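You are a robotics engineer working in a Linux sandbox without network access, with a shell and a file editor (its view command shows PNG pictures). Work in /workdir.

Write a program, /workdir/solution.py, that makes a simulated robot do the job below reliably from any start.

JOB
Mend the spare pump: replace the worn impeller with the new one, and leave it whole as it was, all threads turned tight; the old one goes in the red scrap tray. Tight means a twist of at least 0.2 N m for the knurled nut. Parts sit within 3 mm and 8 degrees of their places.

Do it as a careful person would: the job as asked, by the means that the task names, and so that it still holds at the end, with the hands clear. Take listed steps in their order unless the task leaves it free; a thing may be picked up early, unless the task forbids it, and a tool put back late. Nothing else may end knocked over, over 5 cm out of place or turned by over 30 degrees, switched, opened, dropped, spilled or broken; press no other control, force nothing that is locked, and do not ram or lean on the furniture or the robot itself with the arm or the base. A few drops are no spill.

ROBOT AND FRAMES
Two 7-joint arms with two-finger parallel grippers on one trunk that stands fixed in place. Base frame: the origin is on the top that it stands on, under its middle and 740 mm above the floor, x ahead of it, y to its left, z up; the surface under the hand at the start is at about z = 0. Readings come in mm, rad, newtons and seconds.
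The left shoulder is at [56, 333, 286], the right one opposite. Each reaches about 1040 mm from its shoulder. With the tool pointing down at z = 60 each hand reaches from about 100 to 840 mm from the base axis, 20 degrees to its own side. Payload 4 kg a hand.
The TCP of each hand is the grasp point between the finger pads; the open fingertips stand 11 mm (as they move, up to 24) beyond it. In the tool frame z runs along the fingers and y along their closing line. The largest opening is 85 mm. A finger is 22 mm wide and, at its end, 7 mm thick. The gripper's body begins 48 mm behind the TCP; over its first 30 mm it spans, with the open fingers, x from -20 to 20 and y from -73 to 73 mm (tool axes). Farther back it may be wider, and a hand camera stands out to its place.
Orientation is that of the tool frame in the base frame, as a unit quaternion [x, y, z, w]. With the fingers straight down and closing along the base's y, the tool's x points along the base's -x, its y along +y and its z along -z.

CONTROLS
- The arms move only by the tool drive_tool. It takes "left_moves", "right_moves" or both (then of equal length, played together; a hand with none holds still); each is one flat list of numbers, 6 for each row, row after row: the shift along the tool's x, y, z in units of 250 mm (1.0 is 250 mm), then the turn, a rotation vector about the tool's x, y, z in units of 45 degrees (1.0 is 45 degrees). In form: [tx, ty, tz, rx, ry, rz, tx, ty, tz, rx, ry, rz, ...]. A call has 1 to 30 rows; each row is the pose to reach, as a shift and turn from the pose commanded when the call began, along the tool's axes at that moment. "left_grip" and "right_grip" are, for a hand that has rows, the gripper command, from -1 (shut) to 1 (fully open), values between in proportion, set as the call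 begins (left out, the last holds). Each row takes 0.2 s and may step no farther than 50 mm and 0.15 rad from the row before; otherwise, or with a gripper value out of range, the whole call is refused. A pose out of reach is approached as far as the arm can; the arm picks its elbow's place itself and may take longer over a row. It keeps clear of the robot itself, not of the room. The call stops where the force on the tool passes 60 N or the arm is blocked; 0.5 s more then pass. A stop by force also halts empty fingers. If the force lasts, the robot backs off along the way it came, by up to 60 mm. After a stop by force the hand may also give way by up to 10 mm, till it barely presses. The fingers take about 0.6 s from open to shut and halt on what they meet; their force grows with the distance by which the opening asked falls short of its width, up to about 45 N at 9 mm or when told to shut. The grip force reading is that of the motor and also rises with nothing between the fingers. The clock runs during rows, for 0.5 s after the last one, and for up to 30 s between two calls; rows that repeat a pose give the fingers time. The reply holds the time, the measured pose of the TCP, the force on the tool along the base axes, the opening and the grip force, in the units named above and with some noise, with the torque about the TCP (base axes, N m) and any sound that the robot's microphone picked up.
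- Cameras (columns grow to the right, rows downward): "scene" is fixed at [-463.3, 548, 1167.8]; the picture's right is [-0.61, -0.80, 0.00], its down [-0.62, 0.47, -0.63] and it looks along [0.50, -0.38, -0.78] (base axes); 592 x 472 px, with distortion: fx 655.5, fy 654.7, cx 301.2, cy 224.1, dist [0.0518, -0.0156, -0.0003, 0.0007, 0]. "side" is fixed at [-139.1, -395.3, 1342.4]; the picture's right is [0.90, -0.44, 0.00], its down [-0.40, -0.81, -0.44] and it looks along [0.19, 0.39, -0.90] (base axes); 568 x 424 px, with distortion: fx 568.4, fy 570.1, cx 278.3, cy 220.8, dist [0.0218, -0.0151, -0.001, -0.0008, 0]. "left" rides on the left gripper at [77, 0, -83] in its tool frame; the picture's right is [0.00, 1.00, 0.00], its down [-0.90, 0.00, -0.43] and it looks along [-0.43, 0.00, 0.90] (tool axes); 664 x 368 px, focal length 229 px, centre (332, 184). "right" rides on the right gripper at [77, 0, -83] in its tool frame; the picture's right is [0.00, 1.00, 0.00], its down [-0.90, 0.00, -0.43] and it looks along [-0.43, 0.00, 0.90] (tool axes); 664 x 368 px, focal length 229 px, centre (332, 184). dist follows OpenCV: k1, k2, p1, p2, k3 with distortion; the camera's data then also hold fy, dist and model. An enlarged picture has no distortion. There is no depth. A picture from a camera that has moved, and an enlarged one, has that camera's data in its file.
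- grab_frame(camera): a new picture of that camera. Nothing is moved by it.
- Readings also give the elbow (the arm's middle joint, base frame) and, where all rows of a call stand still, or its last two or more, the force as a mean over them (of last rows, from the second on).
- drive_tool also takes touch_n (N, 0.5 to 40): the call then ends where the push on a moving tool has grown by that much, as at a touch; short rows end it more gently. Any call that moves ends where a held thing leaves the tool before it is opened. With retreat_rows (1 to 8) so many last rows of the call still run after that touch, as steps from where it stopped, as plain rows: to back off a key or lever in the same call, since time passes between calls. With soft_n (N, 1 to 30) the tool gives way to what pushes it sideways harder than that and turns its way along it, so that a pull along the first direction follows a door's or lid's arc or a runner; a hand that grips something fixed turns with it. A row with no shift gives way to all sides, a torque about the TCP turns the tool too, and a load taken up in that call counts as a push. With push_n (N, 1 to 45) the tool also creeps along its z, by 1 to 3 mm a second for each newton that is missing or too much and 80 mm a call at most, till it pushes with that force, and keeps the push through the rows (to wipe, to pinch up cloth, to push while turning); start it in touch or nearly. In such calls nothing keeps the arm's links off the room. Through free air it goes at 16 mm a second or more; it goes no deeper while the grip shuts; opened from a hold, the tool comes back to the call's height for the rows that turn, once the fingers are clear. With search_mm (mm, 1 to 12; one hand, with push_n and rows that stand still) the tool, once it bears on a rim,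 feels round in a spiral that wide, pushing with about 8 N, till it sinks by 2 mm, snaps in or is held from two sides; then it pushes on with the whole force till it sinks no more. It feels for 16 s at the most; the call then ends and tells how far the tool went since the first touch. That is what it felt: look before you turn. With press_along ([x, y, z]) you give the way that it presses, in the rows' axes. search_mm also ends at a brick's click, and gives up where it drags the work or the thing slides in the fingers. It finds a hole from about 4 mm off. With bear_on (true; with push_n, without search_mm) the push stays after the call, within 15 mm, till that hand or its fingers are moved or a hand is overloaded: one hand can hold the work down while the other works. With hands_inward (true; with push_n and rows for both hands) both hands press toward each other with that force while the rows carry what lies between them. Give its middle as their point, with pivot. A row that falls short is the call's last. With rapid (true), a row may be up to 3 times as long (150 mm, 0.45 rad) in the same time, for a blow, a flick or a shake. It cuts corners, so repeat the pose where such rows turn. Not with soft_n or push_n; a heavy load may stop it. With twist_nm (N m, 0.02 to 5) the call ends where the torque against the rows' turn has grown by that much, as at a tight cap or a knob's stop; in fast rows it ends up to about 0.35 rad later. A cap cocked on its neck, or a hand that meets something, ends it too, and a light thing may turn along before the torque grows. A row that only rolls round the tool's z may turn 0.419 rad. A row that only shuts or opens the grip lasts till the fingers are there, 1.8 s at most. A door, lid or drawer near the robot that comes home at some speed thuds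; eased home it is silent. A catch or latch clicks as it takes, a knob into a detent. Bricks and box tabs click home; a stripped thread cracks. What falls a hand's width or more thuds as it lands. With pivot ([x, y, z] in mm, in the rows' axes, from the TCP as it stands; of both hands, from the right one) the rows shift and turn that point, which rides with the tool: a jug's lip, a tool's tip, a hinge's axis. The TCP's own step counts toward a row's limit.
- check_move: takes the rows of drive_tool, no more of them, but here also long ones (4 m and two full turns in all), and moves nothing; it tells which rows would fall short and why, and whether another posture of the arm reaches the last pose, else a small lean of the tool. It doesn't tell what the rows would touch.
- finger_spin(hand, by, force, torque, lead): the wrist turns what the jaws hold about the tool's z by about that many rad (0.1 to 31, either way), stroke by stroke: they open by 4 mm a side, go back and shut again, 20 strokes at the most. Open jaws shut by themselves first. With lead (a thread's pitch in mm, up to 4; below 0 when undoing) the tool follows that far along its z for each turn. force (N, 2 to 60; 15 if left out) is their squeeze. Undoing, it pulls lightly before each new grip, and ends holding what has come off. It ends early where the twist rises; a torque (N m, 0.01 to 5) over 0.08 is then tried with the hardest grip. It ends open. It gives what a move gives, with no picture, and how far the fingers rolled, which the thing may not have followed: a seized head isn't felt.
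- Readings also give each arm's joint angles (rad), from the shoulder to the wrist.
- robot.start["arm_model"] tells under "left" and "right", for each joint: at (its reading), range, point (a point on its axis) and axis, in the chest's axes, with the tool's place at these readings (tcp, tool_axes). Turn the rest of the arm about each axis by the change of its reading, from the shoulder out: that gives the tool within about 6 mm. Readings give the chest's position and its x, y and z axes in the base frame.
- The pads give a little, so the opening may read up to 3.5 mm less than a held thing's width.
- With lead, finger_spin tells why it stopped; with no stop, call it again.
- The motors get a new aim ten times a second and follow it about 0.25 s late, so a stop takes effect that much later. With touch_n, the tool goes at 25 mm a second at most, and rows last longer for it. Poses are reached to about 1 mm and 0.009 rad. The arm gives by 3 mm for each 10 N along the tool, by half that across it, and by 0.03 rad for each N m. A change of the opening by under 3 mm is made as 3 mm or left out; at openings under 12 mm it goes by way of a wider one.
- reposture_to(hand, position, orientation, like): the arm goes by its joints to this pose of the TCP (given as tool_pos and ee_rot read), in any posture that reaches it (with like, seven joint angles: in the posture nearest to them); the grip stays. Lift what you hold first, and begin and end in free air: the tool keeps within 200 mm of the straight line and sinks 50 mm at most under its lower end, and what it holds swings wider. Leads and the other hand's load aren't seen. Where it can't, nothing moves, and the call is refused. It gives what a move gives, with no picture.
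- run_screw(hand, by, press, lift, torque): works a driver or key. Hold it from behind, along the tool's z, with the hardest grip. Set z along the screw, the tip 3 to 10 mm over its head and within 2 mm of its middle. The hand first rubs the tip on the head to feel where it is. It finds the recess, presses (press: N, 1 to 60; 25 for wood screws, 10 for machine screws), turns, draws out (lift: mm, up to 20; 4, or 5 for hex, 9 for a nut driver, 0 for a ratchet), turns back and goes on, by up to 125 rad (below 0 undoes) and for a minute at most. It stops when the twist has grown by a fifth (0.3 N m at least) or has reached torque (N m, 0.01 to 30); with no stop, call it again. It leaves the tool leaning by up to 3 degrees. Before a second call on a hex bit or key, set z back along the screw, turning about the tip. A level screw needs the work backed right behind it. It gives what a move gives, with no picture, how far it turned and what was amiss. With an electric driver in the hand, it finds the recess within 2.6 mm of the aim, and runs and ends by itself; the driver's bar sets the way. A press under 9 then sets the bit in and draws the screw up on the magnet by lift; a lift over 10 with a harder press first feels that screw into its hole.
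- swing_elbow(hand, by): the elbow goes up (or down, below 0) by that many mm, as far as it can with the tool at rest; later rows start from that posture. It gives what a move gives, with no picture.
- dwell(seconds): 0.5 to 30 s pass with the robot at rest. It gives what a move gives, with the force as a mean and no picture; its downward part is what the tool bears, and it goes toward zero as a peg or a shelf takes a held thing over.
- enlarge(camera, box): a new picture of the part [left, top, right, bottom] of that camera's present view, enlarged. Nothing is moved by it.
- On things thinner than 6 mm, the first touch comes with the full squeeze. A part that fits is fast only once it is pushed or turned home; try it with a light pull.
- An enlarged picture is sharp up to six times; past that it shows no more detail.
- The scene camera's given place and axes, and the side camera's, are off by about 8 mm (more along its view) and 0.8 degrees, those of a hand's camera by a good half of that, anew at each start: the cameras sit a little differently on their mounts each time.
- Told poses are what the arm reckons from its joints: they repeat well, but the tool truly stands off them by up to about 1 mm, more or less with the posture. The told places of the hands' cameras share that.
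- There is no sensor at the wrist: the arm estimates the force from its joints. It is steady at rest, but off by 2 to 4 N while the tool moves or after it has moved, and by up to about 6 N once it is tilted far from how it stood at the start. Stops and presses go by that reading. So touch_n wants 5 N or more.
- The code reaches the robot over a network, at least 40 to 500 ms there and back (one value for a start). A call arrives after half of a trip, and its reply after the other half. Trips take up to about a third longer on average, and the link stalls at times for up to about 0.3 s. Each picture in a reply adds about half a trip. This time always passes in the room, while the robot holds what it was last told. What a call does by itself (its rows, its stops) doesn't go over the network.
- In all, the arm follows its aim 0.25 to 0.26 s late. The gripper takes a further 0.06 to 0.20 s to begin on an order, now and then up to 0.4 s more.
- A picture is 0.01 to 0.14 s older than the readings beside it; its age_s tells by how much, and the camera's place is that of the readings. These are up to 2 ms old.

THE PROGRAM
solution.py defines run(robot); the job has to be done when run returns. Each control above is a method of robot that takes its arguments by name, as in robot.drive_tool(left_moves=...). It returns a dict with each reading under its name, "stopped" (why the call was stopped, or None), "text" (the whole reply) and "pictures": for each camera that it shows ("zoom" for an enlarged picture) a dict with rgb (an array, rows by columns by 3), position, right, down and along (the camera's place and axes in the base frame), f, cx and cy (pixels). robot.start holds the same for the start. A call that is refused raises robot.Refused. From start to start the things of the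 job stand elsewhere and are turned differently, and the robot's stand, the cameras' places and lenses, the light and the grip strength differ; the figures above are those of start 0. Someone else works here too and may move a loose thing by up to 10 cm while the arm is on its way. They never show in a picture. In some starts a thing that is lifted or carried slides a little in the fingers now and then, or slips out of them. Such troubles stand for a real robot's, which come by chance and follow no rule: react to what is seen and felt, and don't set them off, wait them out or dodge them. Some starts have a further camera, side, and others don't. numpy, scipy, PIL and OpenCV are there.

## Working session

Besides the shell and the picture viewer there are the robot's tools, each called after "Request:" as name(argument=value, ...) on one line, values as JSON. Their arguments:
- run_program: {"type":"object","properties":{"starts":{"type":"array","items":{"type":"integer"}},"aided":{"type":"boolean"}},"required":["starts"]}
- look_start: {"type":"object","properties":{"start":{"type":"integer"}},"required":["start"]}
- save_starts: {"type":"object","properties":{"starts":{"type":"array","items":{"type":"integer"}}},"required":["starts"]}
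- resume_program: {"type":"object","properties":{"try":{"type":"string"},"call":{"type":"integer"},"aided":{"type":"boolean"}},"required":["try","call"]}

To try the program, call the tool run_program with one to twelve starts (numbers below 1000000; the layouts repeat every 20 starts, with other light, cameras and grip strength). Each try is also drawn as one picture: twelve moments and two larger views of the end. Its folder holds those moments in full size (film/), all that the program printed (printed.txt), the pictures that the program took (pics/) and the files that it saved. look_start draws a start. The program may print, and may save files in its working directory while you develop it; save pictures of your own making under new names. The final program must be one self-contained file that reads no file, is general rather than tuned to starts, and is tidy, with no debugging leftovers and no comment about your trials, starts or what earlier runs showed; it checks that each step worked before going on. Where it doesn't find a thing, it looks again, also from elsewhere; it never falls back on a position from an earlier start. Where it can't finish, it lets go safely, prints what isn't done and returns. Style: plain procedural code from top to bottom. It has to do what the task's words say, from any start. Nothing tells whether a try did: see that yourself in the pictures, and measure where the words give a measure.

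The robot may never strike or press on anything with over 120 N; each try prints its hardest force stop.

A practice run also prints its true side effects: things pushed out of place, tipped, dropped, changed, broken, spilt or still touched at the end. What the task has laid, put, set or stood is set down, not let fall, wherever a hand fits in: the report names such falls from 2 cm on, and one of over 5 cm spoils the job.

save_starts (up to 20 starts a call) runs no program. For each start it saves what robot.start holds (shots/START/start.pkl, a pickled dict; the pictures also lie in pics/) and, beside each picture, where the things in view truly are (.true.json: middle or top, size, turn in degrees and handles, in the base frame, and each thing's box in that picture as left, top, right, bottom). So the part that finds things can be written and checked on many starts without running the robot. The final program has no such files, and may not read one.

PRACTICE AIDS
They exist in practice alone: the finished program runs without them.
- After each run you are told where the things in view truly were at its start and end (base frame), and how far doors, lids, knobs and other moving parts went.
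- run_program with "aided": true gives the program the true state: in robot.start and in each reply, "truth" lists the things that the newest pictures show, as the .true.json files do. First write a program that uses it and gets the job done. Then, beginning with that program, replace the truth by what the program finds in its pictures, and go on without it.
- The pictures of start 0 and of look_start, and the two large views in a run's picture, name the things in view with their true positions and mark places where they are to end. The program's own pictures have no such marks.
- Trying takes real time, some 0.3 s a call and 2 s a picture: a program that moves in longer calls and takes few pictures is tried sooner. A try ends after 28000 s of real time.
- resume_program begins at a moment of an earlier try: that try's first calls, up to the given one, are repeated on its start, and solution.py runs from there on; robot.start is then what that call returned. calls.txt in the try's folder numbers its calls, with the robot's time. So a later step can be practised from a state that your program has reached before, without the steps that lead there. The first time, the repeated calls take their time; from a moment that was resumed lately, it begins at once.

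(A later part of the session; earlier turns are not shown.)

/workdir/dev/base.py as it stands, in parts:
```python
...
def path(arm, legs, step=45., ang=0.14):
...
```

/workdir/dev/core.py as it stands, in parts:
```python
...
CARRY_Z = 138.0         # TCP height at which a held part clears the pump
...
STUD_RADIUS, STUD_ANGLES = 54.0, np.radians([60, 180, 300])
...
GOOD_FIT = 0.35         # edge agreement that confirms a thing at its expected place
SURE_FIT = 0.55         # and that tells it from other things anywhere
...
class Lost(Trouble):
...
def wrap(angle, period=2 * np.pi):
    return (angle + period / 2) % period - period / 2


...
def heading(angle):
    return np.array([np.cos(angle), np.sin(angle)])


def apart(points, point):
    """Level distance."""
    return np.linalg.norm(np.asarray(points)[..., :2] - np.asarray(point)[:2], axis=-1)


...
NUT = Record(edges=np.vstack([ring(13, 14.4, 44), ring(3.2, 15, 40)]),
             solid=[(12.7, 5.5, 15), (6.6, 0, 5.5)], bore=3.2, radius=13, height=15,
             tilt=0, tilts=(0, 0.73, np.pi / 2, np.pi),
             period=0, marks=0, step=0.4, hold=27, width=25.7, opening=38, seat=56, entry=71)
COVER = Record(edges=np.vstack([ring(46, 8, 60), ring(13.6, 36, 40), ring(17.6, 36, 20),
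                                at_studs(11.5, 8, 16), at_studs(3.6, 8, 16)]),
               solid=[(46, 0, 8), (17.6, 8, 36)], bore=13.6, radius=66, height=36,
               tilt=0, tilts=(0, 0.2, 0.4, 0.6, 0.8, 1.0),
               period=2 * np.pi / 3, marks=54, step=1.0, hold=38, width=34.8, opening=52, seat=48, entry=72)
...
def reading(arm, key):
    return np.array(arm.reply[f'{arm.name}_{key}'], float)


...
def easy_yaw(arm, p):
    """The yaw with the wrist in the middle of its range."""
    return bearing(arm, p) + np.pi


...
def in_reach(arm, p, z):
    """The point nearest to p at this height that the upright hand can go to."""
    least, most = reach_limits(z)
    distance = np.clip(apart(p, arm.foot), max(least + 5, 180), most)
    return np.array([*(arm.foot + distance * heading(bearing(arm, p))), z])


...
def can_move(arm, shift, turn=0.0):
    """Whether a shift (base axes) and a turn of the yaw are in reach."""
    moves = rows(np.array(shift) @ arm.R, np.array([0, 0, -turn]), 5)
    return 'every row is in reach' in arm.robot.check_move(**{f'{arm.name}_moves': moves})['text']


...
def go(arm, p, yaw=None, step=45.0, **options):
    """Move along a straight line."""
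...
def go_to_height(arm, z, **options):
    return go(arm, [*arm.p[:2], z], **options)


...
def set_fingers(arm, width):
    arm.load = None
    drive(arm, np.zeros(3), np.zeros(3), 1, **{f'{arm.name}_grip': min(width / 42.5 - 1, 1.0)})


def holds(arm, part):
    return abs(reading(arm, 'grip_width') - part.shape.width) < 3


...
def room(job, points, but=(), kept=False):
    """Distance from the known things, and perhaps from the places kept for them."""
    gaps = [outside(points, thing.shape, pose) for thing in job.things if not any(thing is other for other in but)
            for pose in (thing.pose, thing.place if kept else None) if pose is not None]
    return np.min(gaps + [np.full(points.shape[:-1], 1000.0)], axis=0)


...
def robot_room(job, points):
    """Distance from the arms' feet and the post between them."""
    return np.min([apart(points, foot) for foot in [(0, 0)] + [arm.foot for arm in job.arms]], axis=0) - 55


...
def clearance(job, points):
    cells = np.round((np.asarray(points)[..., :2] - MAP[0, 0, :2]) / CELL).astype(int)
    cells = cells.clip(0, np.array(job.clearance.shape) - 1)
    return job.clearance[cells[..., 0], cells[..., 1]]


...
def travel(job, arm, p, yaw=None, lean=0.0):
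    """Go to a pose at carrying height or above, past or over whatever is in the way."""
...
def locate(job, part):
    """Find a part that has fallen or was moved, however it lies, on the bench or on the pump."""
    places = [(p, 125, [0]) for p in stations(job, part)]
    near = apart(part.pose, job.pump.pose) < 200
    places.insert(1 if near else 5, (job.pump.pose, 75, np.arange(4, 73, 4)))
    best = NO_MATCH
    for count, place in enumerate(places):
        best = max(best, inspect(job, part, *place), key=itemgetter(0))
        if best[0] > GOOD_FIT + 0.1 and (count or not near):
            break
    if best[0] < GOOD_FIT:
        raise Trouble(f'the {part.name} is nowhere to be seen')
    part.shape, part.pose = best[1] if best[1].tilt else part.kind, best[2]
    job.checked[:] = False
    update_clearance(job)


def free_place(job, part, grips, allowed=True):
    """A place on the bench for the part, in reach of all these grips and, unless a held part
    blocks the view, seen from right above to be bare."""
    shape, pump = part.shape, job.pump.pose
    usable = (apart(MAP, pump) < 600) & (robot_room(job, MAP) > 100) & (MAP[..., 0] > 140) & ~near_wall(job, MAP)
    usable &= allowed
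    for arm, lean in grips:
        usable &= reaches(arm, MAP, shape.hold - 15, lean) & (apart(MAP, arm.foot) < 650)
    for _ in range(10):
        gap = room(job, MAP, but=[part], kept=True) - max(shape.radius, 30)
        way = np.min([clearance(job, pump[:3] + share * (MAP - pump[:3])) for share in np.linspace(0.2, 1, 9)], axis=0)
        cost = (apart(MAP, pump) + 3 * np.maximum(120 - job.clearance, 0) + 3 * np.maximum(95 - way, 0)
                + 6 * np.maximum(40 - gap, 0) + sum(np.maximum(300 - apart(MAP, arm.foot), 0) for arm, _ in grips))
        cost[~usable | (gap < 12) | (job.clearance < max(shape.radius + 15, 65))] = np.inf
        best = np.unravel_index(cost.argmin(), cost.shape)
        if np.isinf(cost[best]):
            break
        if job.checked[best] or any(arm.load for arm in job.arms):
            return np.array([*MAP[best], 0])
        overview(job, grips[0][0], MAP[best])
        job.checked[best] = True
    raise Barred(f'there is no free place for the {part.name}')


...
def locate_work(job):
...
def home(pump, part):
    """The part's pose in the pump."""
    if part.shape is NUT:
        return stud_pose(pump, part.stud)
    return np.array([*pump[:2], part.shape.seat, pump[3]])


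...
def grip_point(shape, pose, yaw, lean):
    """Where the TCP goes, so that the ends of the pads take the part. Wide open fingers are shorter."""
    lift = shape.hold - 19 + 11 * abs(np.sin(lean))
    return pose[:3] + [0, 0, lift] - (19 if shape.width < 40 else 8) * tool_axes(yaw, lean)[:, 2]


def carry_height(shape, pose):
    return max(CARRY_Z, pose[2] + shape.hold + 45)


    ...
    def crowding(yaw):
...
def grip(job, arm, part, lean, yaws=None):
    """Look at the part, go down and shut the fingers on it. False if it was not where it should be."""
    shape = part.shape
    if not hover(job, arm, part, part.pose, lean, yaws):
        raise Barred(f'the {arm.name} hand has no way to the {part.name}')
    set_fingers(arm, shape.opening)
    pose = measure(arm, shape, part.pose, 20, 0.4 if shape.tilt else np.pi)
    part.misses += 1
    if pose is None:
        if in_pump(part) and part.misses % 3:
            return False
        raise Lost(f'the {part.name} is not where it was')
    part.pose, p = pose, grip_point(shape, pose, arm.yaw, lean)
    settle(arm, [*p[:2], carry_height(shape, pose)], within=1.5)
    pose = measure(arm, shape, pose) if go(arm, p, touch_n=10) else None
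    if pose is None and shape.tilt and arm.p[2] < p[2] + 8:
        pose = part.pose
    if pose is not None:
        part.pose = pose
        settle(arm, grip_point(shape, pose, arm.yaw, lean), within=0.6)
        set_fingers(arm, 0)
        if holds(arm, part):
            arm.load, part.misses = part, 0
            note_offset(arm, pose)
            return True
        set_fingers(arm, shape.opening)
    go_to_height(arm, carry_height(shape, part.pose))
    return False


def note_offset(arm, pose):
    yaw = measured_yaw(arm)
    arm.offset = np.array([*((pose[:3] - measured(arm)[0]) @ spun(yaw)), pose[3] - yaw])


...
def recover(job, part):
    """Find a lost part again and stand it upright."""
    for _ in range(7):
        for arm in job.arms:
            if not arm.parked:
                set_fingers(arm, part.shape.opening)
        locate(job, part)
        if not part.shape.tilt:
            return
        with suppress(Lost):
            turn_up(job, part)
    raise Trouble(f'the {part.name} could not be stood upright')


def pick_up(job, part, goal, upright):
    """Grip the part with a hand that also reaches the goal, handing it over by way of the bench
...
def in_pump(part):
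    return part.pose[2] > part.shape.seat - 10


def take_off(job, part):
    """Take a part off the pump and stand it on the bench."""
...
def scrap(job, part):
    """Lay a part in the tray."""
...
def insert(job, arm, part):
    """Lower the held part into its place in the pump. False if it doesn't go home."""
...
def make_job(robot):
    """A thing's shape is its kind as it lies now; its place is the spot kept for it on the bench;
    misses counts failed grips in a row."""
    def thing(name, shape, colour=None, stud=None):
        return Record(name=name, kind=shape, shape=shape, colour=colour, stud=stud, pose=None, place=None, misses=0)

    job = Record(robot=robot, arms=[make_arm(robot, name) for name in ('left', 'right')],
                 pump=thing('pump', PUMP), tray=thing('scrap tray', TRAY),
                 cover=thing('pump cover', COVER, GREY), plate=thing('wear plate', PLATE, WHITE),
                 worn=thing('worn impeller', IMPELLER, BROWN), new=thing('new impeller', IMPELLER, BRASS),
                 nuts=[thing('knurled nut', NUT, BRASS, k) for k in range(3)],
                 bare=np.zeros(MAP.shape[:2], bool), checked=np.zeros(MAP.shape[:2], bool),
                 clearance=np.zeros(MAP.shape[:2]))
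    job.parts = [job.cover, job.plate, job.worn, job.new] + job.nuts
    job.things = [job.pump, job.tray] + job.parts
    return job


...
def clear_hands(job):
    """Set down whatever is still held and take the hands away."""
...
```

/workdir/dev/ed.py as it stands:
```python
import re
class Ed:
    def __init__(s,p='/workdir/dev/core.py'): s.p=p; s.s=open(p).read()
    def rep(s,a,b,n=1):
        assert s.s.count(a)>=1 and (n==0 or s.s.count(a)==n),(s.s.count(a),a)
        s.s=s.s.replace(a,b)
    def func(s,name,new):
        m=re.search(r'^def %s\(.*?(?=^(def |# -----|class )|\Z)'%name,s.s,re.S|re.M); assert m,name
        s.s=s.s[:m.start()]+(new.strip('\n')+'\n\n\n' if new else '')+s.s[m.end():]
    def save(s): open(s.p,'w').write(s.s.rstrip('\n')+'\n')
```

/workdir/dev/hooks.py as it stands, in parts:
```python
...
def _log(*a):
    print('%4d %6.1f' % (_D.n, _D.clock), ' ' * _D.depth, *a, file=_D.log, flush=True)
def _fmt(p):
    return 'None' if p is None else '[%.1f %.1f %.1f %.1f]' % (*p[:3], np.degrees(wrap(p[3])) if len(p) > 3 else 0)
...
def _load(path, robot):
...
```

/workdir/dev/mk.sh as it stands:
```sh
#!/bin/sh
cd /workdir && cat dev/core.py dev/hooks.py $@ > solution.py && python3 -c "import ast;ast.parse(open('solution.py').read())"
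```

View /workdir/runs/031_start108/film.png

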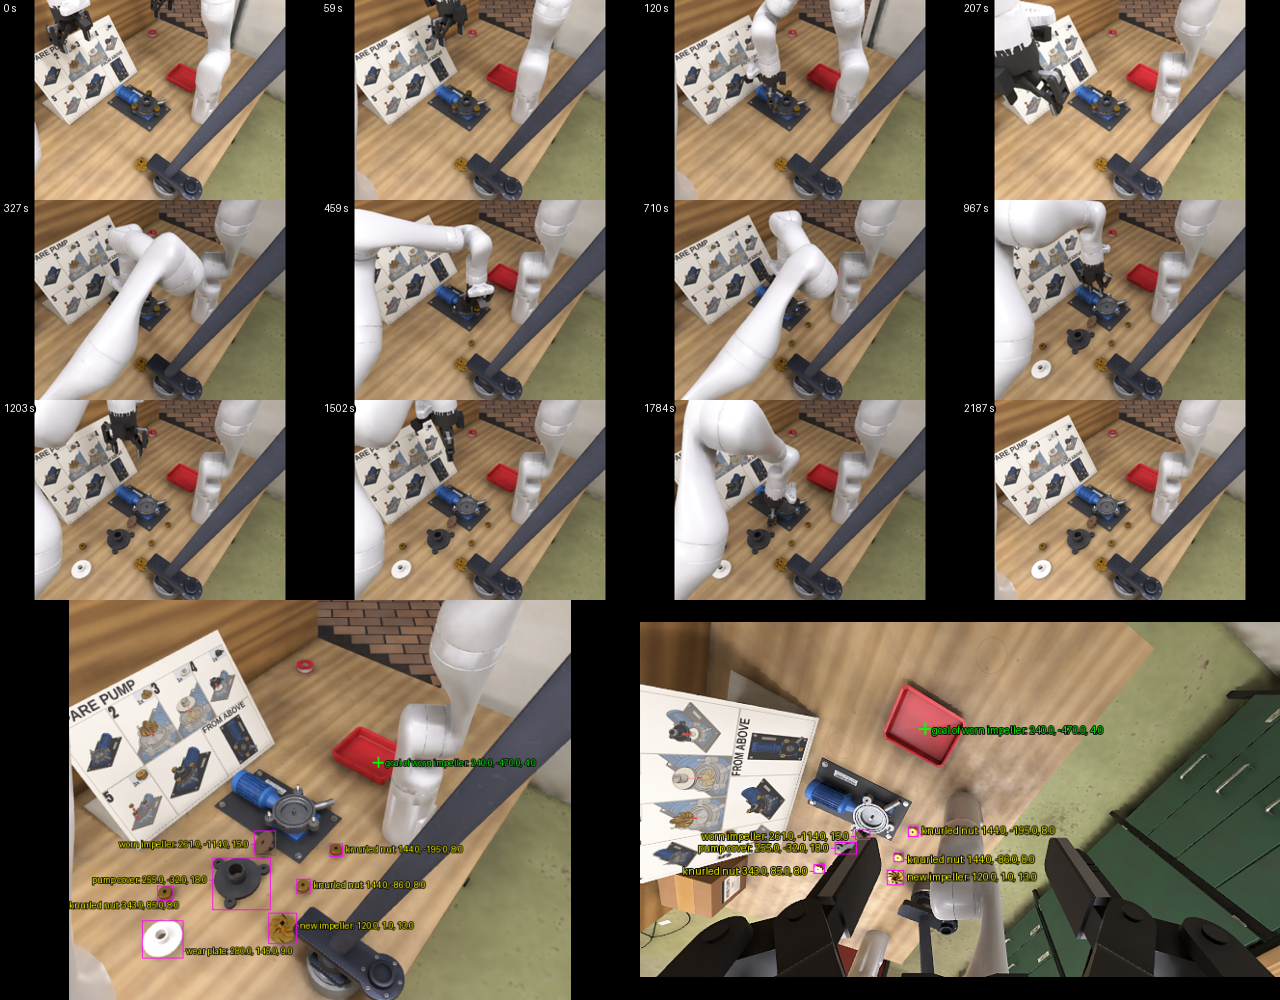

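```bash
cd /workdir/dev; grep -n "misses" core.py; cat x_rec.py; ls ../runs/031_start108/state*; cat > /tmp/e5.py <<'E'
import sys; sys.path.insert(0,'/workdir/dev')
from ed import Ed
e=Ed()
e.rep("""    return abs(reading(arm, 'grip_width') - part.shape.width) < 3
""","""    \"\"\"A tipped part may have been gripped askew, at any width.\"\"\"
    width = reading(arm, 'grip_width')
    return width > 5 if part.shape.tilt else abs(width - part.shape.width) < 3
""")
e.func('hover','''def crowding(job, arm, part, pose, yaw):
    """The cost of going down at this yaw: little room for fingers or camera, or a miss there before."""
    across = np.outer([-1, 1], [*heading(yaw + np.pi / 2), 0])
    fingers = pose[:3] + np.vstack([across * (part.shape.opening / 2 + out) for out in (8, 30)])
    camera = pose[:3] - [*(85 * heading(yaw)), 0]
    cost = np.maximum(70 - min(clearance(job, camera), robot_room(job, camera)), 0)
    cost += np.maximum(40 - np.minimum(clearance(job, fingers), robot_room(job, fingers)), 0).sum()
    if pose[2] < 25:
        cost += np.maximum(20 - room(job, fingers, but=[part, job.tray]), 0).sum()
    if part.shape is not NUT and not arm.load:  # so that it can go back turned as it was
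        cost += 100 * (abs(wrap(yaw - pose[3] + job.pump.pose[3] - easy_yaw(arm, job.pump.pose))) > 2.4)
    return cost + 1000 * sum(abs(wrap(yaw - missed, np.pi)) < 0.5 for missed in part.misses)


def handy_yaws(job, arm, part, pose, lean):
    """The yaws at which to grip a part or set it down, the best first."""
    best, turns, weight = easy_yaw(arm, pose), np.arange(-6, 7) * 0.45, 8
    if part.shape.tilt and part.shape.period:
        best, turns, weight = pose[3] + np.pi * (lean < 0), np.arange(-2, 3) * 0.65, 250
    elif lean and not part.shape.tilt:
        turns = [0]
    elif part.shape is COVER and not arm.load:
        turns = wrap(pose[3] + STUD_ANGLES - best)  # the camera then sees two of its three ears
    return best + np.array(sorted(turns, key=lambda turn: crowding(job, arm, part, pose, best + turn) + weight * abs(turn)))


def hover(job, arm, part, pose, lean=0.0, yaws=None):
    """Go to carrying height over a pose, at the first of the yaws that is in reach."""
    for yaw in handy_yaws(job, arm, part, pose, lean) if yaws is None else yaws:
        if abs(wrap(yaw - easy_yaw(arm, pose))) > 2.9:
            continue
        p = grip_point(part.shape, pose, yaw, lean)
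        with suppress(Barred):
            travel(job, arm, [*p[:2], carry_height(part.shape, pose)], yaw, lean)
            if can_move(arm, p - arm.p):
                return True
    return False
''')
e.rep("    part.misses += 1\n","    part.misses.append(arm.yaw)\n")
e.rep("if in_pump(part) and part.misses % 3:","if in_pump(part) and len(part.misses) % 3:")
e.rep("arm.load, part.misses = part, 0","arm.load, part.misses = part, []")
e.rep("misses counts failed grips in a row.","misses are the yaws of the grips that failed in a row.")
e.rep("place=None, misses=0)","place=None, misses=[])")
e.rep("""        if holds(arm, part):
            arm.load, part.misses = part, []
""","""        if holds(arm, part) and (not shape.tilt or go_to_height(arm, arm.p[2] + 15, touch_n=15)):
            arm.load, part.misses = part, []
""")
e.rep("if best[0] > GOOD_FIT + 0.1 and (count or not near):","if best[0] > (SURE_FIT if near and not count else GOOD_FIT + 0.1):")
e.rep("""    for _ in range(7):
        for arm in job.arms:
            if not arm.parked:""","""    for _ in range(10):
        for arm in job.arms:
            if not arm.parked:""")
e.save()
E
python3 /tmp/e5.py; grep -n "def grip(" -A32 core.py
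```

```text
929:        return cost + 8 * abs(wrap(yaw - easy - 1.3 * part.misses))
961:    part.misses += 1
963:        if in_pump(part) and part.misses % 3:
976:            arm.load, part.misses = part, 0
1332:    misses counts failed grips in a row."""
1334:        return Record(name=name, kind=shape, shape=shape, colour=colour, stud=stud, pose=None, place=None, misses=0)
def make_job(robot): return _load('/workdir/runs/018_start53/state_0219_take_off.pkl', robot)
def mend(job, to_do):
    part = job.nuts[2]; part.pose = np.array([*job.arms[0].p[:2], 0, 0]); part.place = None
    recover(job, part)
../runs/031_start108/state_0102_locate_work.pkl
../runs/031_start108/state_0164_take_off.pkl
../runs/031_start108/state_0231_take_off.pkl
../runs/031_start108/state_0294_take_off.pkl
../runs/031_start108/state_0309_take_off.pkl
../runs/031_start108/state_0326_take_off.pkl
../runs/031_start108/state_0625_end.pkl
957:def grip(job, arm, part, lean, yaws=None):
958-    """Look at the part, go down and shut the fingers on it. False if it was not where it should be."""
959-    shape = part.shape
960-    if not hover(job, arm, part, part.pose, lean, yaws):
961-        raise Barred(f'the {arm.name} hand has no way to the {part.name}')
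962-    set_fingers(arm, shape.opening)
963-    pose = measure(arm, shape, part.pose, 20, 0.4 if shape.tilt else np.pi)
964-    part.misses.append(arm.yaw)
965-    if pose is None:
966-        if in_pump(part) and len(part.misses) % 3:
967-            return False
968-        raise Lost(f'the {part.name} is not where it was')
969-    part.pose, p = pose, grip_point(shape, pose, arm.yaw, lean)
970-    settle(arm, [*p[:2], carry_height(shape, pose)], within=1.5)
971-    pose = measure(arm, shape, pose) if go(arm, p, touch_n=10) else None
972-    if pose is None and shape.tilt and arm.p[2] < p[2] + 8:
973-        pose = part.pose
974-    if pose is not None:
975-        part.pose = pose
976-        settle(arm, grip_point(shape, pose, arm.yaw, lean), within=0.6)
977-        set_fingers(arm, 0)
978-        if holds(arm, part) and (not shape.tilt or go_to_height(arm, arm.p[2] + 15, touch_n=15)):
979-            arm.load, part.misses = part, []
980-            note_offset(arm, pose)
981-            return True
982-        set_fingers(arm, shape.opening)
983-    go_to_height(arm, carry_height(shape, part.pose))
984-    return False
985-
986-
987-def note_offset(arm, pose):
988-    yaw = measured_yaw(arm)
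989-    arm.offset = np.array([*((pose[:3] - measured(arm)[0]) @ spun(yaw)), pose[3] - yaw])
```

```bash
cd /workdir/dev; cat > /tmp/e6.py <<'E'
import sys; sys.path.insert(0,'/workdir/dev')
from ed import Ed
e=Ed()
e.rep("""        set_fingers(arm, 0)
        if holds(arm, part) and (not shape.tilt or go_to_height(arm, arm.p[2] + 15, touch_n=15)):
            arm.load, part.misses = part, []
            note_offset(arm, pose)
""","""        set_fingers(arm, 0)
        note_offset(arm, pose)
        if holds(arm, part) and (not shape.tilt or go_to_height(arm, arm.p[2] + 15, touch_n=15)):
            arm.load, part.misses = part, []
""")
e.rep("""    part.shape, part.pose = best[1] if""","""    if apart(best[2], part.pose) > 15:
        part.misses = []
    part.shape, part.pose = best[1] if""")
e.save()
E
python3 /tmp/e6.py; cat > x_rec.py <<'E'
def make_job(robot): return _load('/workdir/runs/031_start108/state_0326_take_off.pkl', robot)
def mend(job, to_do):
    part = job.worn; part.pose = np.array([*job.arms[0].p[:2], 0, 0]); part.place = None
    recover(job, part); scrap(job, part)
E
cd ..; dev/mk.sh dev/x_rec.py; sed -n 341,345p runs/031_start108/calls.txt | cut -c1-150
```

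```text
341 812.6 s drive_tool
342 814.0 s drive_tool
343 816.5 s reposture_to
344 818.0 s drive_tool
345 821.0 s reposture_to
```

Request:
resume_program(try="031_start108", call=343, aided=true)

```text
start 108: the program ran to its end; ended at 1247 s after 122 calls; force stops 0; side effects: none; picture: runs/032_start108/film.png
truly, at the start (base frame, mm): new impeller middle [120.0, 1.0, 13.0], turned -98.0 degrees; wear plate middle [260.0, -200.0, 53.0], turned -90.0 degrees; pump cover middle [250.0, -200.0, 66.0], turned -90.0 degrees; knurled nut middle [287.0, -247.0, 63.0], turned -90.0 degrees; knurled nut middle [287.0, -153.0, 63.0], turned -90.0 degrees; knurled nut middle [206.0, -200.0, 63.0], turned -90.0 degrees; worn impeller middle [260.0, -200.0, 45.0], turned -90.0 degrees; red scrap tray top [240.0, -470.0, 4.0], turned -90.0 degrees; leaflet middle [562.0, -157.0, 133.0], turned -91.0 degrees; scrap tray middle [240.0, -470.0, 15.0], turned -90.0 degrees; thread tape middle [620.0, -680.0, 8.0], turned -90.0 degrees
truly, at the end (base frame, mm): new impeller middle [120.0, 1.0, 13.0], turned -98.0 degrees; wear plate middle [280.0, 145.0, 9.0], turned -61.0 degrees; pump cover middle [255.0, -32.0, 18.0], turned -31.0 degrees; knurled nut middle [343.0, 85.0, 8.0], turned 43.0 degrees; knurled nut middle [144.0, -86.0, 8.0], turned 28.0 degrees; knurled nut middle [144.0, -195.0, 8.0], turned 76.0 degrees; worn impeller middle [249.0, -471.0, 17.0], turned 71.0 degrees; red scrap tray top [240.0, -470.0, 4.0], turned -90.0 degrees
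Not done: open the pump; scrap the worn impeller; put in the new impeller; put back the wear plate and the cover; tighten the nuts
calls 122 clock 1246.5
```

```bash
cd /workdir; dev/mk.sh
```

```text
(no output)
```

Request:
run_program(starts=[115,116,117,118,119,120,121,122,123,124,125,126], aided=true)

```text
start 115: the program ran to its end; ended at 1325 s after 668 calls; force stops 0; side effects: none; picture: runs/033_start115/film.png
truly, at the start (base frame, mm): new impeller middle [330.0, 382.0, 13.0], turned 144.0 degrees; wear plate middle [210.0, 50.0, 53.0], turned -90.0 degrees; pump cover middle [200.0, 50.0, 66.0], turned -90.0 degrees; knurled nut middle [237.0, 3.0, 63.0], turned -90.0 degrees; knurled nut middle [237.0, 97.0, 63.0], turned -90.0 degrees; knurled nut middle [156.0, 50.0, 63.0], turned -90.0 degrees; worn impeller middle [210.0, 50.0, 45.0], turned -90.0 degrees; red scrap tray top [190.0, -220.0, 4.0], turned -90.0 degrees; leaflet middle [533.0, 21.0, 133.0], turned -95.0 degrees; parts box middle [560.0, 490.0, 58.0], turned -85.0 degrees; scrap tray middle [190.0, -220.0, 15.0], turned -90.0 degrees
truly, at the end (base frame, mm): new impeller middle [210.0, 50.0, 45.0], turned 0.0 degrees; wear plate middle [211.0, 49.0, 53.0], turned -90.0 degrees; pump cover middle [201.0, 49.0, 66.0], turned -90.0 degrees; knurled nut middle [237.0, 3.0, 63.0], turned 5.0 degrees; knurled nut middle [237.0, 97.0, 63.0], turned 7.0 degrees; knurled nut middle [156.0, 50.0, 63.0], turned 2.0 degrees; worn impeller middle [190.0, -222.0, 17.0], turned -105.0 degrees; red scrap tray top [190.0, -220.0, 4.0], turned -90.0 degrees
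The pump is mended.
calls 668 clock 1325.3

start 116: the program ran to its end; ended at 1200 s after 666 calls; force stops 0; side effects: none; picture: runs/033_start116/film.png
truly, at the start (base frame, mm): new impeller middle [291.0, 234.0, 13.0], turned 106.0 degrees; wear plate middle [210.0, 50.0, 53.0], turned -90.0 degrees; pump cover middle [200.0, 50.0, 66.0], turned -90.0 degrees; knurled nut middle [237.0, 3.0, 63.0], turned -90.0 degrees; knurled nut middle [237.0, 97.0, 63.0], turned -90.0 degrees; knurled nut middle [156.0, 50.0, 63.0], turned -90.0 degrees; worn impeller middle [210.0, 50.0, 45.0], turned -90.0 degrees; red scrap tray top [190.0, -220.0, 4.0], turned -90.0 degrees; leaflet middle [489.0, 32.0, 133.0], turned -88.0 degrees; scrap tray middle [190.0, -220.0, 15.0], turned -90.0 degrees; parts box middle [560.0, 490.0, 58.0], turned -85.0 degrees
truly, at the end (base frame, mm): new impeller middle [210.0, 49.0, 45.0], turned 90.0 degrees; wear plate middle [210.0, 49.0, 53.0], turned -90.0 degrees; pump cover middle [200.0, 49.0, 66.0], turned -90.0 degrees; knurled nut middle [237.0, 3.0, 63.0], turned -72.0 degrees; knurled nut middle [237.0, 97.0, 63.0], turned 5.0 degrees; knurled nut middle [156.0, 50.0, 63.0], turned -3.0 degrees; worn impeller middle [190.0, -221.0, 17.0], turned -104.0 degrees; red scrap tray top [190.0, -220.0, 4.0], turned -90.0 degrees
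The pump is mended.
calls 666 clock 1199.8

start 117: the program ran to its end; ended at 1266 s after 677 calls; force stops 0; side effects: none; picture: runs/033_start117/film.png
truly, at the start (base frame, mm): new impeller middle [268.0, 204.0, 13.0], turned 56.0 degrees; wear plate middle [210.0, 50.0, 53.0], turned -90.0 degrees; pump cover middle [200.0, 50.0, 66.0], turned -90.0 degrees; knurled nut middle [237.0, 3.0, 63.0], turned -90.0 degrees; knurled nut middle [237.0, 97.0, 63.0], turned -90.0 degrees; knurled nut middle [156.0, 50.0, 63.0], turned -90.0 degrees; worn impeller middle [210.0, 50.0, 45.0], turned -90.0 degrees; red scrap tray top [190.0, -220.0, 4.0], turned -90.0 degrees; leaflet middle [495.0, -21.0, 133.0], turned -93.0 degrees; parts box middle [560.0, 490.0, 58.0], turned -85.0 degrees; scrap tray middle [190.0, -220.0, 15.0], turned -90.0 degrees
truly, at the end (base frame, mm): new impeller middle [210.0, 50.0, 45.0], turned 90.0 degrees; wear plate middle [210.0, 51.0, 53.0], turned -90.0 degrees; pump cover middle [200.0, 50.0, 66.0], turned -90.0 degrees; knurled nut middle [237.0, 3.0, 63.0], turned 7.0 degrees; knurled nut middle [237.0, 97.0, 63.0], turned 5.0 degrees; knurled nut middle [156.0, 50.0, 63.0], turned 2.0 degrees; worn impeller middle [191.0, -222.0, 17.0], turned -105.0 degrees; red scrap tray top [190.0, -220.0, 4.0], turned -90.0 degrees
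The pump is mended.
calls 677 clock 1265.6

start 118: the program ran to its end; ended at 1312 s after 651 calls; force stops 0; side effects: none; picture: runs/033_start118/film.png
truly, at the start (base frame, mm): new impeller middle [75.0, 158.0, 13.0], turned -65.0 degrees; wear plate middle [210.0, 50.0, 53.0], turned -90.0 degrees; pump cover middle [200.0, 50.0, 66.0], turned -90.0 degrees; knurled nut middle [237.0, 3.0, 63.0], turned -90.0 degrees; knurled nut middle [237.0, 97.0, 63.0], turned -90.0 degrees; knurled nut middle [156.0, 50.0, 63.0], turned -90.0 degrees; worn impeller middle [210.0, 50.0, 45.0], turned -90.0 degrees; red scrap tray top [190.0, -220.0, 4.0], turned -90.0 degrees; leaflet middle [537.0, 182.0, 133.0], turned -89.0 degrees; scrap tray middle [190.0, -220.0, 15.0], turned -90.0 degrees; parts box middle [560.0, 490.0, 58.0], turned -85.0 degrees; thread tape middle [570.0, -430.0, 8.0], turned -90.0 degrees
truly, at the end (base frame, mm): new impeller middle [210.0, 50.0, 45.0], turned 0.0 degrees; wear plate middle [210.0, 50.0, 53.0], turned -90.0 degrees; pump cover middle [200.0, 50.0, 66.0], turned -90.0 degrees; knurled nut middle [237.0, 3.0, 63.0], turned 47.0 degrees; knurled nut middle [237.0, 97.0, 63.0], turned -1.0 degrees; knurled nut middle [156.0, 50.0, 63.0], turned 60.0 degrees; worn impeller middle [190.0, -223.0, 17.0], turned -104.0 degrees; red scrap tray top [190.0, -220.0, 4.0], turned -90.0 degrees
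The pump is mended.
calls 651 clock 1312.1

start 119: the program ran to its end; ended at 1599 s after 776 calls; force stops 0; side effects: none; picture: runs/033_start119/film.png
truly, at the start (base frame, mm): new impeller middle [248.0, 205.0, 13.0], turned 180.0 degrees; wear plate middle [210.0, 50.0, 53.0], turned -90.0 degrees; pump cover middle [200.0, 50.0, 66.0], turned -90.0 degrees; knurled nut middle [237.0, 3.0, 63.0], turned -90.0 degrees; knurled nut middle [237.0, 97.0, 63.0], turned -90.0 degrees; knurled nut middle [156.0, 50.0, 63.0], turned -90.0 degrees; red scrap tray top [190.0, -220.0, 4.0], turned -90.0 degrees; leaflet middle [493.0, 66.0, 133.0], turned -79.0 degrees; scrap tray middle [190.0, -220.0, 15.0], turned -90.0 degrees; parts box middle [560.0, 490.0, 58.0], turned -85.0 degrees; thread tape middle [570.0, -430.0, 8.0], turned -90.0 degrees
truly, at the end (base frame, mm): new impeller middle [210.0, 50.0, 45.0], turned -90.0 degrees; wear plate middle [209.0, 50.0, 53.0], turned -91.0 degrees; pump cover middle [201.0, 51.0, 66.0], turned -90.0 degrees; knurled nut middle [237.0, 3.0, 63.0], turned 7.0 degrees; knurled nut middle [237.0, 97.0, 63.0], turned 75.0 degrees; knurled nut middle [156.0, 50.0, 63.0], turned -76.0 degrees; worn impeller middle [189.0, -222.0, 17.0], turned -105.0 degrees; red scrap tray top [190.0, -220.0, 4.0], turned -90.0 degrees
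The pump is mended.
calls 776 clock 1598.9

start 120: the program ran to its end; ended at 1162 s after 652 calls; force stops 0; side effects: none; picture: runs/033_start120/film.png
truly, at the start (base frame, mm): new impeller middle [49.0, 183.0, 13.0], turned 33.0 degrees; wear plate middle [210.0, 50.0, 53.0], turned -90.0 degrees; pump cover middle [200.0, 50.0, 66.0], turned -90.0 degrees; knurled nut middle [237.0, 3.0, 63.0], turned -90.0 degrees; knurled nut middle [237.0, 97.0, 63.0], turned -90.0 degrees; knurled nut middle [156.0, 50.0, 63.0], turned -90.0 degrees; worn impeller middle [210.0, 50.0, 45.0], turned -90.0 degrees; red scrap tray top [190.0, -220.0, 4.0], turned -90.0 degrees; leaflet middle [499.0, 138.0, 133.0], turned -86.0 degrees; parts box middle [560.0, 490.0, 58.0], turned -85.0 degrees; scrap tray middle [190.0, -220.0, 15.0], turned -90.0 degrees
truly, at the end (base frame, mm): new impeller middle [210.0, 50.0, 45.0], turned -1.0 degrees; wear plate middle [210.0, 50.0, 53.0], turned -94.0 degrees; pump cover middle [200.0, 50.0, 66.0], turned -90.0 degrees; knurled nut middle [237.0, 3.0, 63.0], turned 40.0 degrees; knurled nut middle [237.0, 97.0, 63.0], turned 3.0 degrees; knurled nut middle [156.0, 50.0, 63.0], turned 109.0 degrees; worn impeller middle [191.0, -223.0, 17.0], turned -105.0 degrees; red scrap tray top [190.0, -220.0, 4.0], turned -90.0 degrees
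The pump is mended.
calls 652 clock 1162.3

start 121: the program ran to its end; ended at 1694 s after 885 calls; force stops 0; side effects: none; picture: runs/033_start121/film.png
truly, at the start (base frame, mm): new impeller middle [51.0, 122.0, 13.0], turned -166.0 degrees; wear plate middle [160.0, 200.0, 53.0], turned -90.0 degrees; pump cover middle [150.0, 200.0, 66.0], turned -90.0 degrees; knurled nut middle [187.0, 153.0, 63.0], turned -90.0 degrees; knurled nut middle [187.0, 247.0, 63.0], turned -90.0 degrees; knurled nut middle [106.0, 200.0, 63.0], turned -90.0 degrees; worn impeller middle [160.0, 200.0, 45.0], turned -90.0 degrees; red scrap tray top [140.0, -70.0, 4.0], turned -90.0 degrees; leaflet middle [462.0, 185.0, 133.0], turned -81.0 degrees; parts box middle [510.0, 640.0, 58.0], turned -85.0 degrees; scrap tray middle [140.0, -70.0, 15.0], turned -90.0 degrees; thread tape middle [520.0, -280.0, 8.0], turned -90.0 degrees
truly, at the end (base frame, mm): new impeller middle [161.0, 199.0, 45.0], turned 180.0 degrees; wear plate middle [161.0, 200.0, 53.0], turned -89.0 degrees; pump cover middle [151.0, 199.0, 66.0], turned -90.0 degrees; knurled nut middle [187.0, 153.0, 63.0], turned 29.0 degrees; knurled nut middle [187.0, 247.0, 63.0], turned -61.0 degrees; knurled nut middle [106.0, 200.0, 63.0], turned -23.0 degrees; worn impeller middle [142.0, -67.0, 17.0], turned -96.0 degrees; red scrap tray top [140.0, -70.0, 4.0], turned -90.0 degrees
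The pump is mended.
calls 880 clock 1693.8

start 122: the program ran to its end; ended at 1469 s after 711 calls; force stops 0; side effects: none; picture: runs/033_start122/film.png
truly, at the start (base frame, mm): new impeller middle [205.0, 98.0, 13.0], turned -63.0 degrees; wear plate middle [260.0, -200.0, 53.0], turned -90.0 degrees; pump cover middle [250.0, -200.0, 66.0], turned -90.0 degrees; knurled nut middle [287.0, -247.0, 63.0], turned -90.0 degrees; knurled nut middle [287.0, -153.0, 63.0], turned -90.0 degrees; knurled nut middle [206.0, -200.0, 63.0], turned -90.0 degrees; worn impeller middle [260.0, -200.0, 45.0], turned -90.0 degrees; red scrap tray top [240.0, -470.0, 4.0], turned -90.0 degrees; leaflet middle [568.0, -264.0, 133.0], turned -100.0 degrees; scrap tray middle [240.0, -470.0, 15.0], turned -90.0 degrees; thread tape middle [620.0, -680.0, 8.0], turned -90.0 degrees; parts box middle [610.0, 240.0, 58.0], turned -85.0 degrees
truly, at the end (base frame, mm): new impeller middle [260.0, -200.0, 45.0], turned -90.0 degrees; wear plate middle [260.0, -200.0, 53.0], turned -89.0 degrees; pump cover middle [250.0, -201.0, 66.0], turned -90.0 degrees; knurled nut middle [287.0, -247.0, 63.0], turned 7.0 degrees; knurled nut middle [287.0, -153.0, 63.0], turned 6.0 degrees; knurled nut middle [206.0, -200.0, 63.0], turned 2.0 degrees; worn impeller middle [248.0, -470.0, 17.0], turned -154.0 degrees; red scrap tray top [240.0, -470.0, 4.0], turned -90.0 degrees
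The pump is mended.
calls 711 clock 1468.5

start 123: the program ran to its end; ended at 1305 s after 674 calls; force stops 0; side effects: none; picture: runs/033_start123/film.png
truly, at the start (base frame, mm): new impeller middle [142.0, 188.0, 13.0], turned 124.0 degrees; wear plate middle [210.0, 50.0, 53.0], turned -90.0 degrees; pump cover middle [200.0, 50.0, 66.0], turned -90.0 degrees; knurled nut middle [237.0, 3.0, 63.0], turned -90.0 degrees; knurled nut middle [237.0, 97.0, 63.0], turned -90.0 degrees; knurled nut middle [156.0, 50.0, 63.0], turned -90.0 degrees; worn impeller middle [210.0, 50.0, 45.0], turned -90.0 degrees; red scrap tray top [190.0, -220.0, 4.0], turned -90.0 degrees; leaflet middle [520.0, -39.0, 133.0], turned -90.0 degrees; scrap tray middle [190.0, -220.0, 15.0], turned -90.0 degrees; parts box middle [560.0, 490.0, 58.0], turned -85.0 degrees
truly, at the end (base frame, mm): new impeller middle [211.0, 50.0, 45.0], turned 180.0 degrees; wear plate middle [210.0, 50.0, 53.0], turned -90.0 degrees; pump cover middle [201.0, 50.0, 66.0], turned -90.0 degrees; knurled nut middle [237.0, 3.0, 63.0], turned -3.0 degrees; knurled nut middle [237.0, 97.0, 63.0], turned -30.0 degrees; knurled nut middle [156.0, 50.0, 63.0], turned 5.0 degrees; worn impeller middle [191.0, -222.0, 17.0], turned -105.0 degrees; red scrap tray top [190.0, -220.0, 4.0], turned -90.0 degrees
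The pump is mended.
calls 674 clock 1304.7

start 124: the program ran to its end; ended at 1321 s after 645 calls; force stops 0; side effects: none; picture: runs/033_start124/film.png
truly, at the start (base frame, mm): new impeller middle [321.0, 176.0, 13.0], turned -171.0 degrees; wear plate middle [210.0, 50.0, 53.0], turned -90.0 degrees; pump cover middle [200.0, 50.0, 66.0], turned -90.0 degrees; knurled nut middle [237.0, 3.0, 63.0], turned -90.0 degrees; knurled nut middle [237.0, 97.0, 63.0], turned -90.0 degrees; knurled nut middle [156.0, 50.0, 63.0], turned -90.0 degrees; worn impeller middle [210.0, 50.0, 45.0], turned -90.0 degrees; red scrap tray top [190.0, -220.0, 4.0], turned -90.0 degrees; leaflet middle [502.0, 4.0, 133.0], turned -95.0 degrees; parts box middle [560.0, 490.0, 58.0], turned -85.0 degrees; scrap tray middle [190.0, -220.0, 15.0], turned -90.0 degrees
truly, at the end (base frame, mm): new impeller middle [210.0, 50.0, 45.0], turned -180.0 degrees; wear plate middle [210.0, 49.0, 53.0], turned -89.0 degrees; pump cover middle [200.0, 49.0, 66.0], turned -90.0 degrees; knurled nut middle [237.0, 3.0, 63.0], turned -5.0 degrees; knurled nut middle [237.0, 97.0, 63.0], turned 28.0 degrees; knurled nut middle [156.0, 50.0, 63.0], turned -1.0 degrees; worn impeller middle [192.0, -223.0, 17.0], turned -105.0 degrees; red scrap tray top [190.0, -220.0, 4.0], turned -90.0 degrees
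The pump is mended.
calls 645 clock 1320.8

start 125: the program ran to its end; ended at 1544 s after 671 calls; force stops 0; side effects: none; picture: runs/033_start125/film.png
truly, at the start (base frame, mm): new impeller middle [329.0, 434.0, 13.0], turned -163.0 degrees; wear plate middle [210.0, 200.0, 53.0], turned -90.0 degrees; pump cover middle [200.0, 200.0, 66.0], turned -90.0 degrees; knurled nut middle [237.0, 153.0, 63.0], turned -90.0 degrees; knurled nut middle [237.0, 247.0, 63.0], turned -90.0 degrees; knurled nut middle [156.0, 200.0, 63.0], turned -90.0 degrees; worn impeller middle [210.0, 200.0, 45.0], turned -90.0 degrees; red scrap tray top [190.0, -70.0, 4.0], turned -90.0 degrees; leaflet middle [499.0, 197.0, 133.0], turned -93.0 degrees; parts box middle [560.0, 640.0, 58.0], turned -85.0 degrees; scrap tray middle [190.0, -70.0, 15.0], turned -90.0 degrees
truly, at the end (base frame, mm): new impeller middle [210.0, 200.0, 45.0], turned -180.0 degrees; wear plate middle [210.0, 200.0, 53.0], turned -90.0 degrees; pump cover middle [200.0, 200.0, 66.0], turned -90.0 degrees; knurled nut middle [237.0, 153.0, 63.0], turned 17.0 degrees; knurled nut middle [237.0, 247.0, 63.0], turned 5.0 degrees; knurled nut middle [156.0, 200.0, 63.0], turned 7.0 degrees; worn impeller middle [191.0, -67.0, 17.0], turned -101.0 degrees; red scrap tray top [190.0, -70.0, 4.0], turned -90.0 degrees
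The pump is mended.
calls 671 clock 1543.5

start 126: the program ran to its end; ended at 1482 s after 685 calls; force stops 0; side effects: none; picture: runs/033_start126/film.png
truly, at the start (base frame, mm): new impeller middle [179.0, 196.0, 13.0], turned 90.0 degrees; wear plate middle [210.0, 50.0, 53.0], turned -90.0 degrees; pump cover middle [200.0, 50.0, 66.0], turned -90.0 degrees; knurled nut middle [237.0, 3.0, 63.0], turned -90.0 degrees; knurled nut middle [237.0, 97.0, 63.0], turned -90.0 degrees; knurled nut middle [156.0, 50.0, 63.0], turned -90.0 degrees; worn impeller middle [210.0, 50.0, 45.0], turned -90.0 degrees; red scrap tray top [190.0, -220.0, 4.0], turned -90.0 degrees; leaflet middle [495.0, -69.0, 133.0], turned -96.0 degrees; parts box middle [560.0, 490.0, 58.0], turned -85.0 degrees; scrap tray middle [190.0, -220.0, 15.0], turned -90.0 degrees
truly, at the end (base frame, mm): new impeller middle [210.0, 50.0, 45.0], turned 90.0 degrees; wear plate middle [211.0, 50.0, 53.0], turned -90.0 degrees; pump cover middle [201.0, 50.0, 66.0], turned -90.0 degrees; knurled nut middle [237.0, 3.0, 63.0], turned -146.0 degrees; knurled nut middle [237.0, 97.0, 63.0], turned -37.0 degrees; knurled nut middle [156.0, 50.0, 63.0], turned 1.0 degrees; worn impeller middle [190.0, -221.0, 17.0], turned -105.0 degrees; red scrap tray top [190.0, -220.0, 4.0], turned -90.0 degrees
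The pump is mended.
calls 685 clock 1481.7
```

```bash
cd /workdir; python3 dev/drops.py '033_*' | cut -c1-220 | grep -B1 "^  " | grep -v "^--"
```

```text
033_start115 The pump is mended.
   347 impeller .68@408,357,0:0/0
033_start119 The pump is mended.
   369 impeller .77@217,204,0:143/140 .63@150,182,0:0/0 miss
   463 plate .76@87,-78,2:0/0
033_start121 The pump is mended.
   395 impeller .58@142,192,38:34/37 .63@313,-323,0:0/0 miss
   555 nut .75@175,45,0:0/0
```

```bash
cd /workdir; cat dev/strokes.py | head -30; python3 dev/strokes.py 033_start126 2>&1 | cut -c1-330 | head -12
```

```text
import sys,glob,re
for d in sorted(glob.glob('runs/'+sys.argv[1])):
    out=[];prev=None
    for l in open(d+'/log.txt'):
        if '> screw_down' in l: out.append('|')
        m=re.search(r' y(-?[\d.]+) F.* T(-?[\d.]+) w',l)
        if m:
            y=float(m[1])
            if 'twist_nm' in l:
                turn=float(re.search(r'\[([^\]]*)\]',l)[1].split()[-1])
                out.append(('%d'%((prev-y)%360) if 'stopped' in l else '.'))
            prev=y
    print(d[-7:],' '.join(out).replace('. ','.')[:230])
tart126 | .......200 8 10 11 | .......199 14 14 15 | .......209 21 23 7
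```

```bash
cd /workdir; cat > dev/x_many.py <<'E'
def _trial(job, part, rng):
    try:
        arm = pick_up(job, part, home(job.pump.pose, part), upright=True)
        go_to_height(arm, CARRY_Z)
        a, b = arm.p.copy(), np.array([*home(job.pump.pose, part)[:2], CARRY_Z])
        d = min(rng.uniform(15, 150), apart(a, b))
        way = (a - b) / apart(a, b)
        sign = rng.choice([-1, 1])
        p = b + way * (d - sign * 15)
        travel(job, arm, p, easy_yaw(arm, p) + rng.uniform(-1, 1))
        _log('DROP', part.name, _fmt(arm.p), round(d))
        go(arm, in_reach(arm, p + sign * way * 40, CARRY_Z), step=21, **{arm.name + '_grip': part.shape.opening / 42.5 - 1})
    except Lost:
        recover(job, part)
    part.place = None
    if part.pose[2] > 25: take_off(job, part)
def mend(job, to_do):
    rng = np.random.default_rng(int(abs(job.robot.start['left_tool_pos'][0] * 10 + job.robot.start['right_tool_pos'][1] * 1000)))
    locate_work(job)
    for part in job.nuts + [job.cover, job.plate, job.worn]:
        take_off(job, part)
        for _ in range(1 if part.kind is NUT else 2):
            try: _trial(job, part, rng)
            except Trouble as t:
                print('FAIL', t); _log('FAIL', t); clear_hands(job); part.shape = part.kind
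                break
E
dev/mk.sh dev/x_many.py
```

```text
(no output)
```

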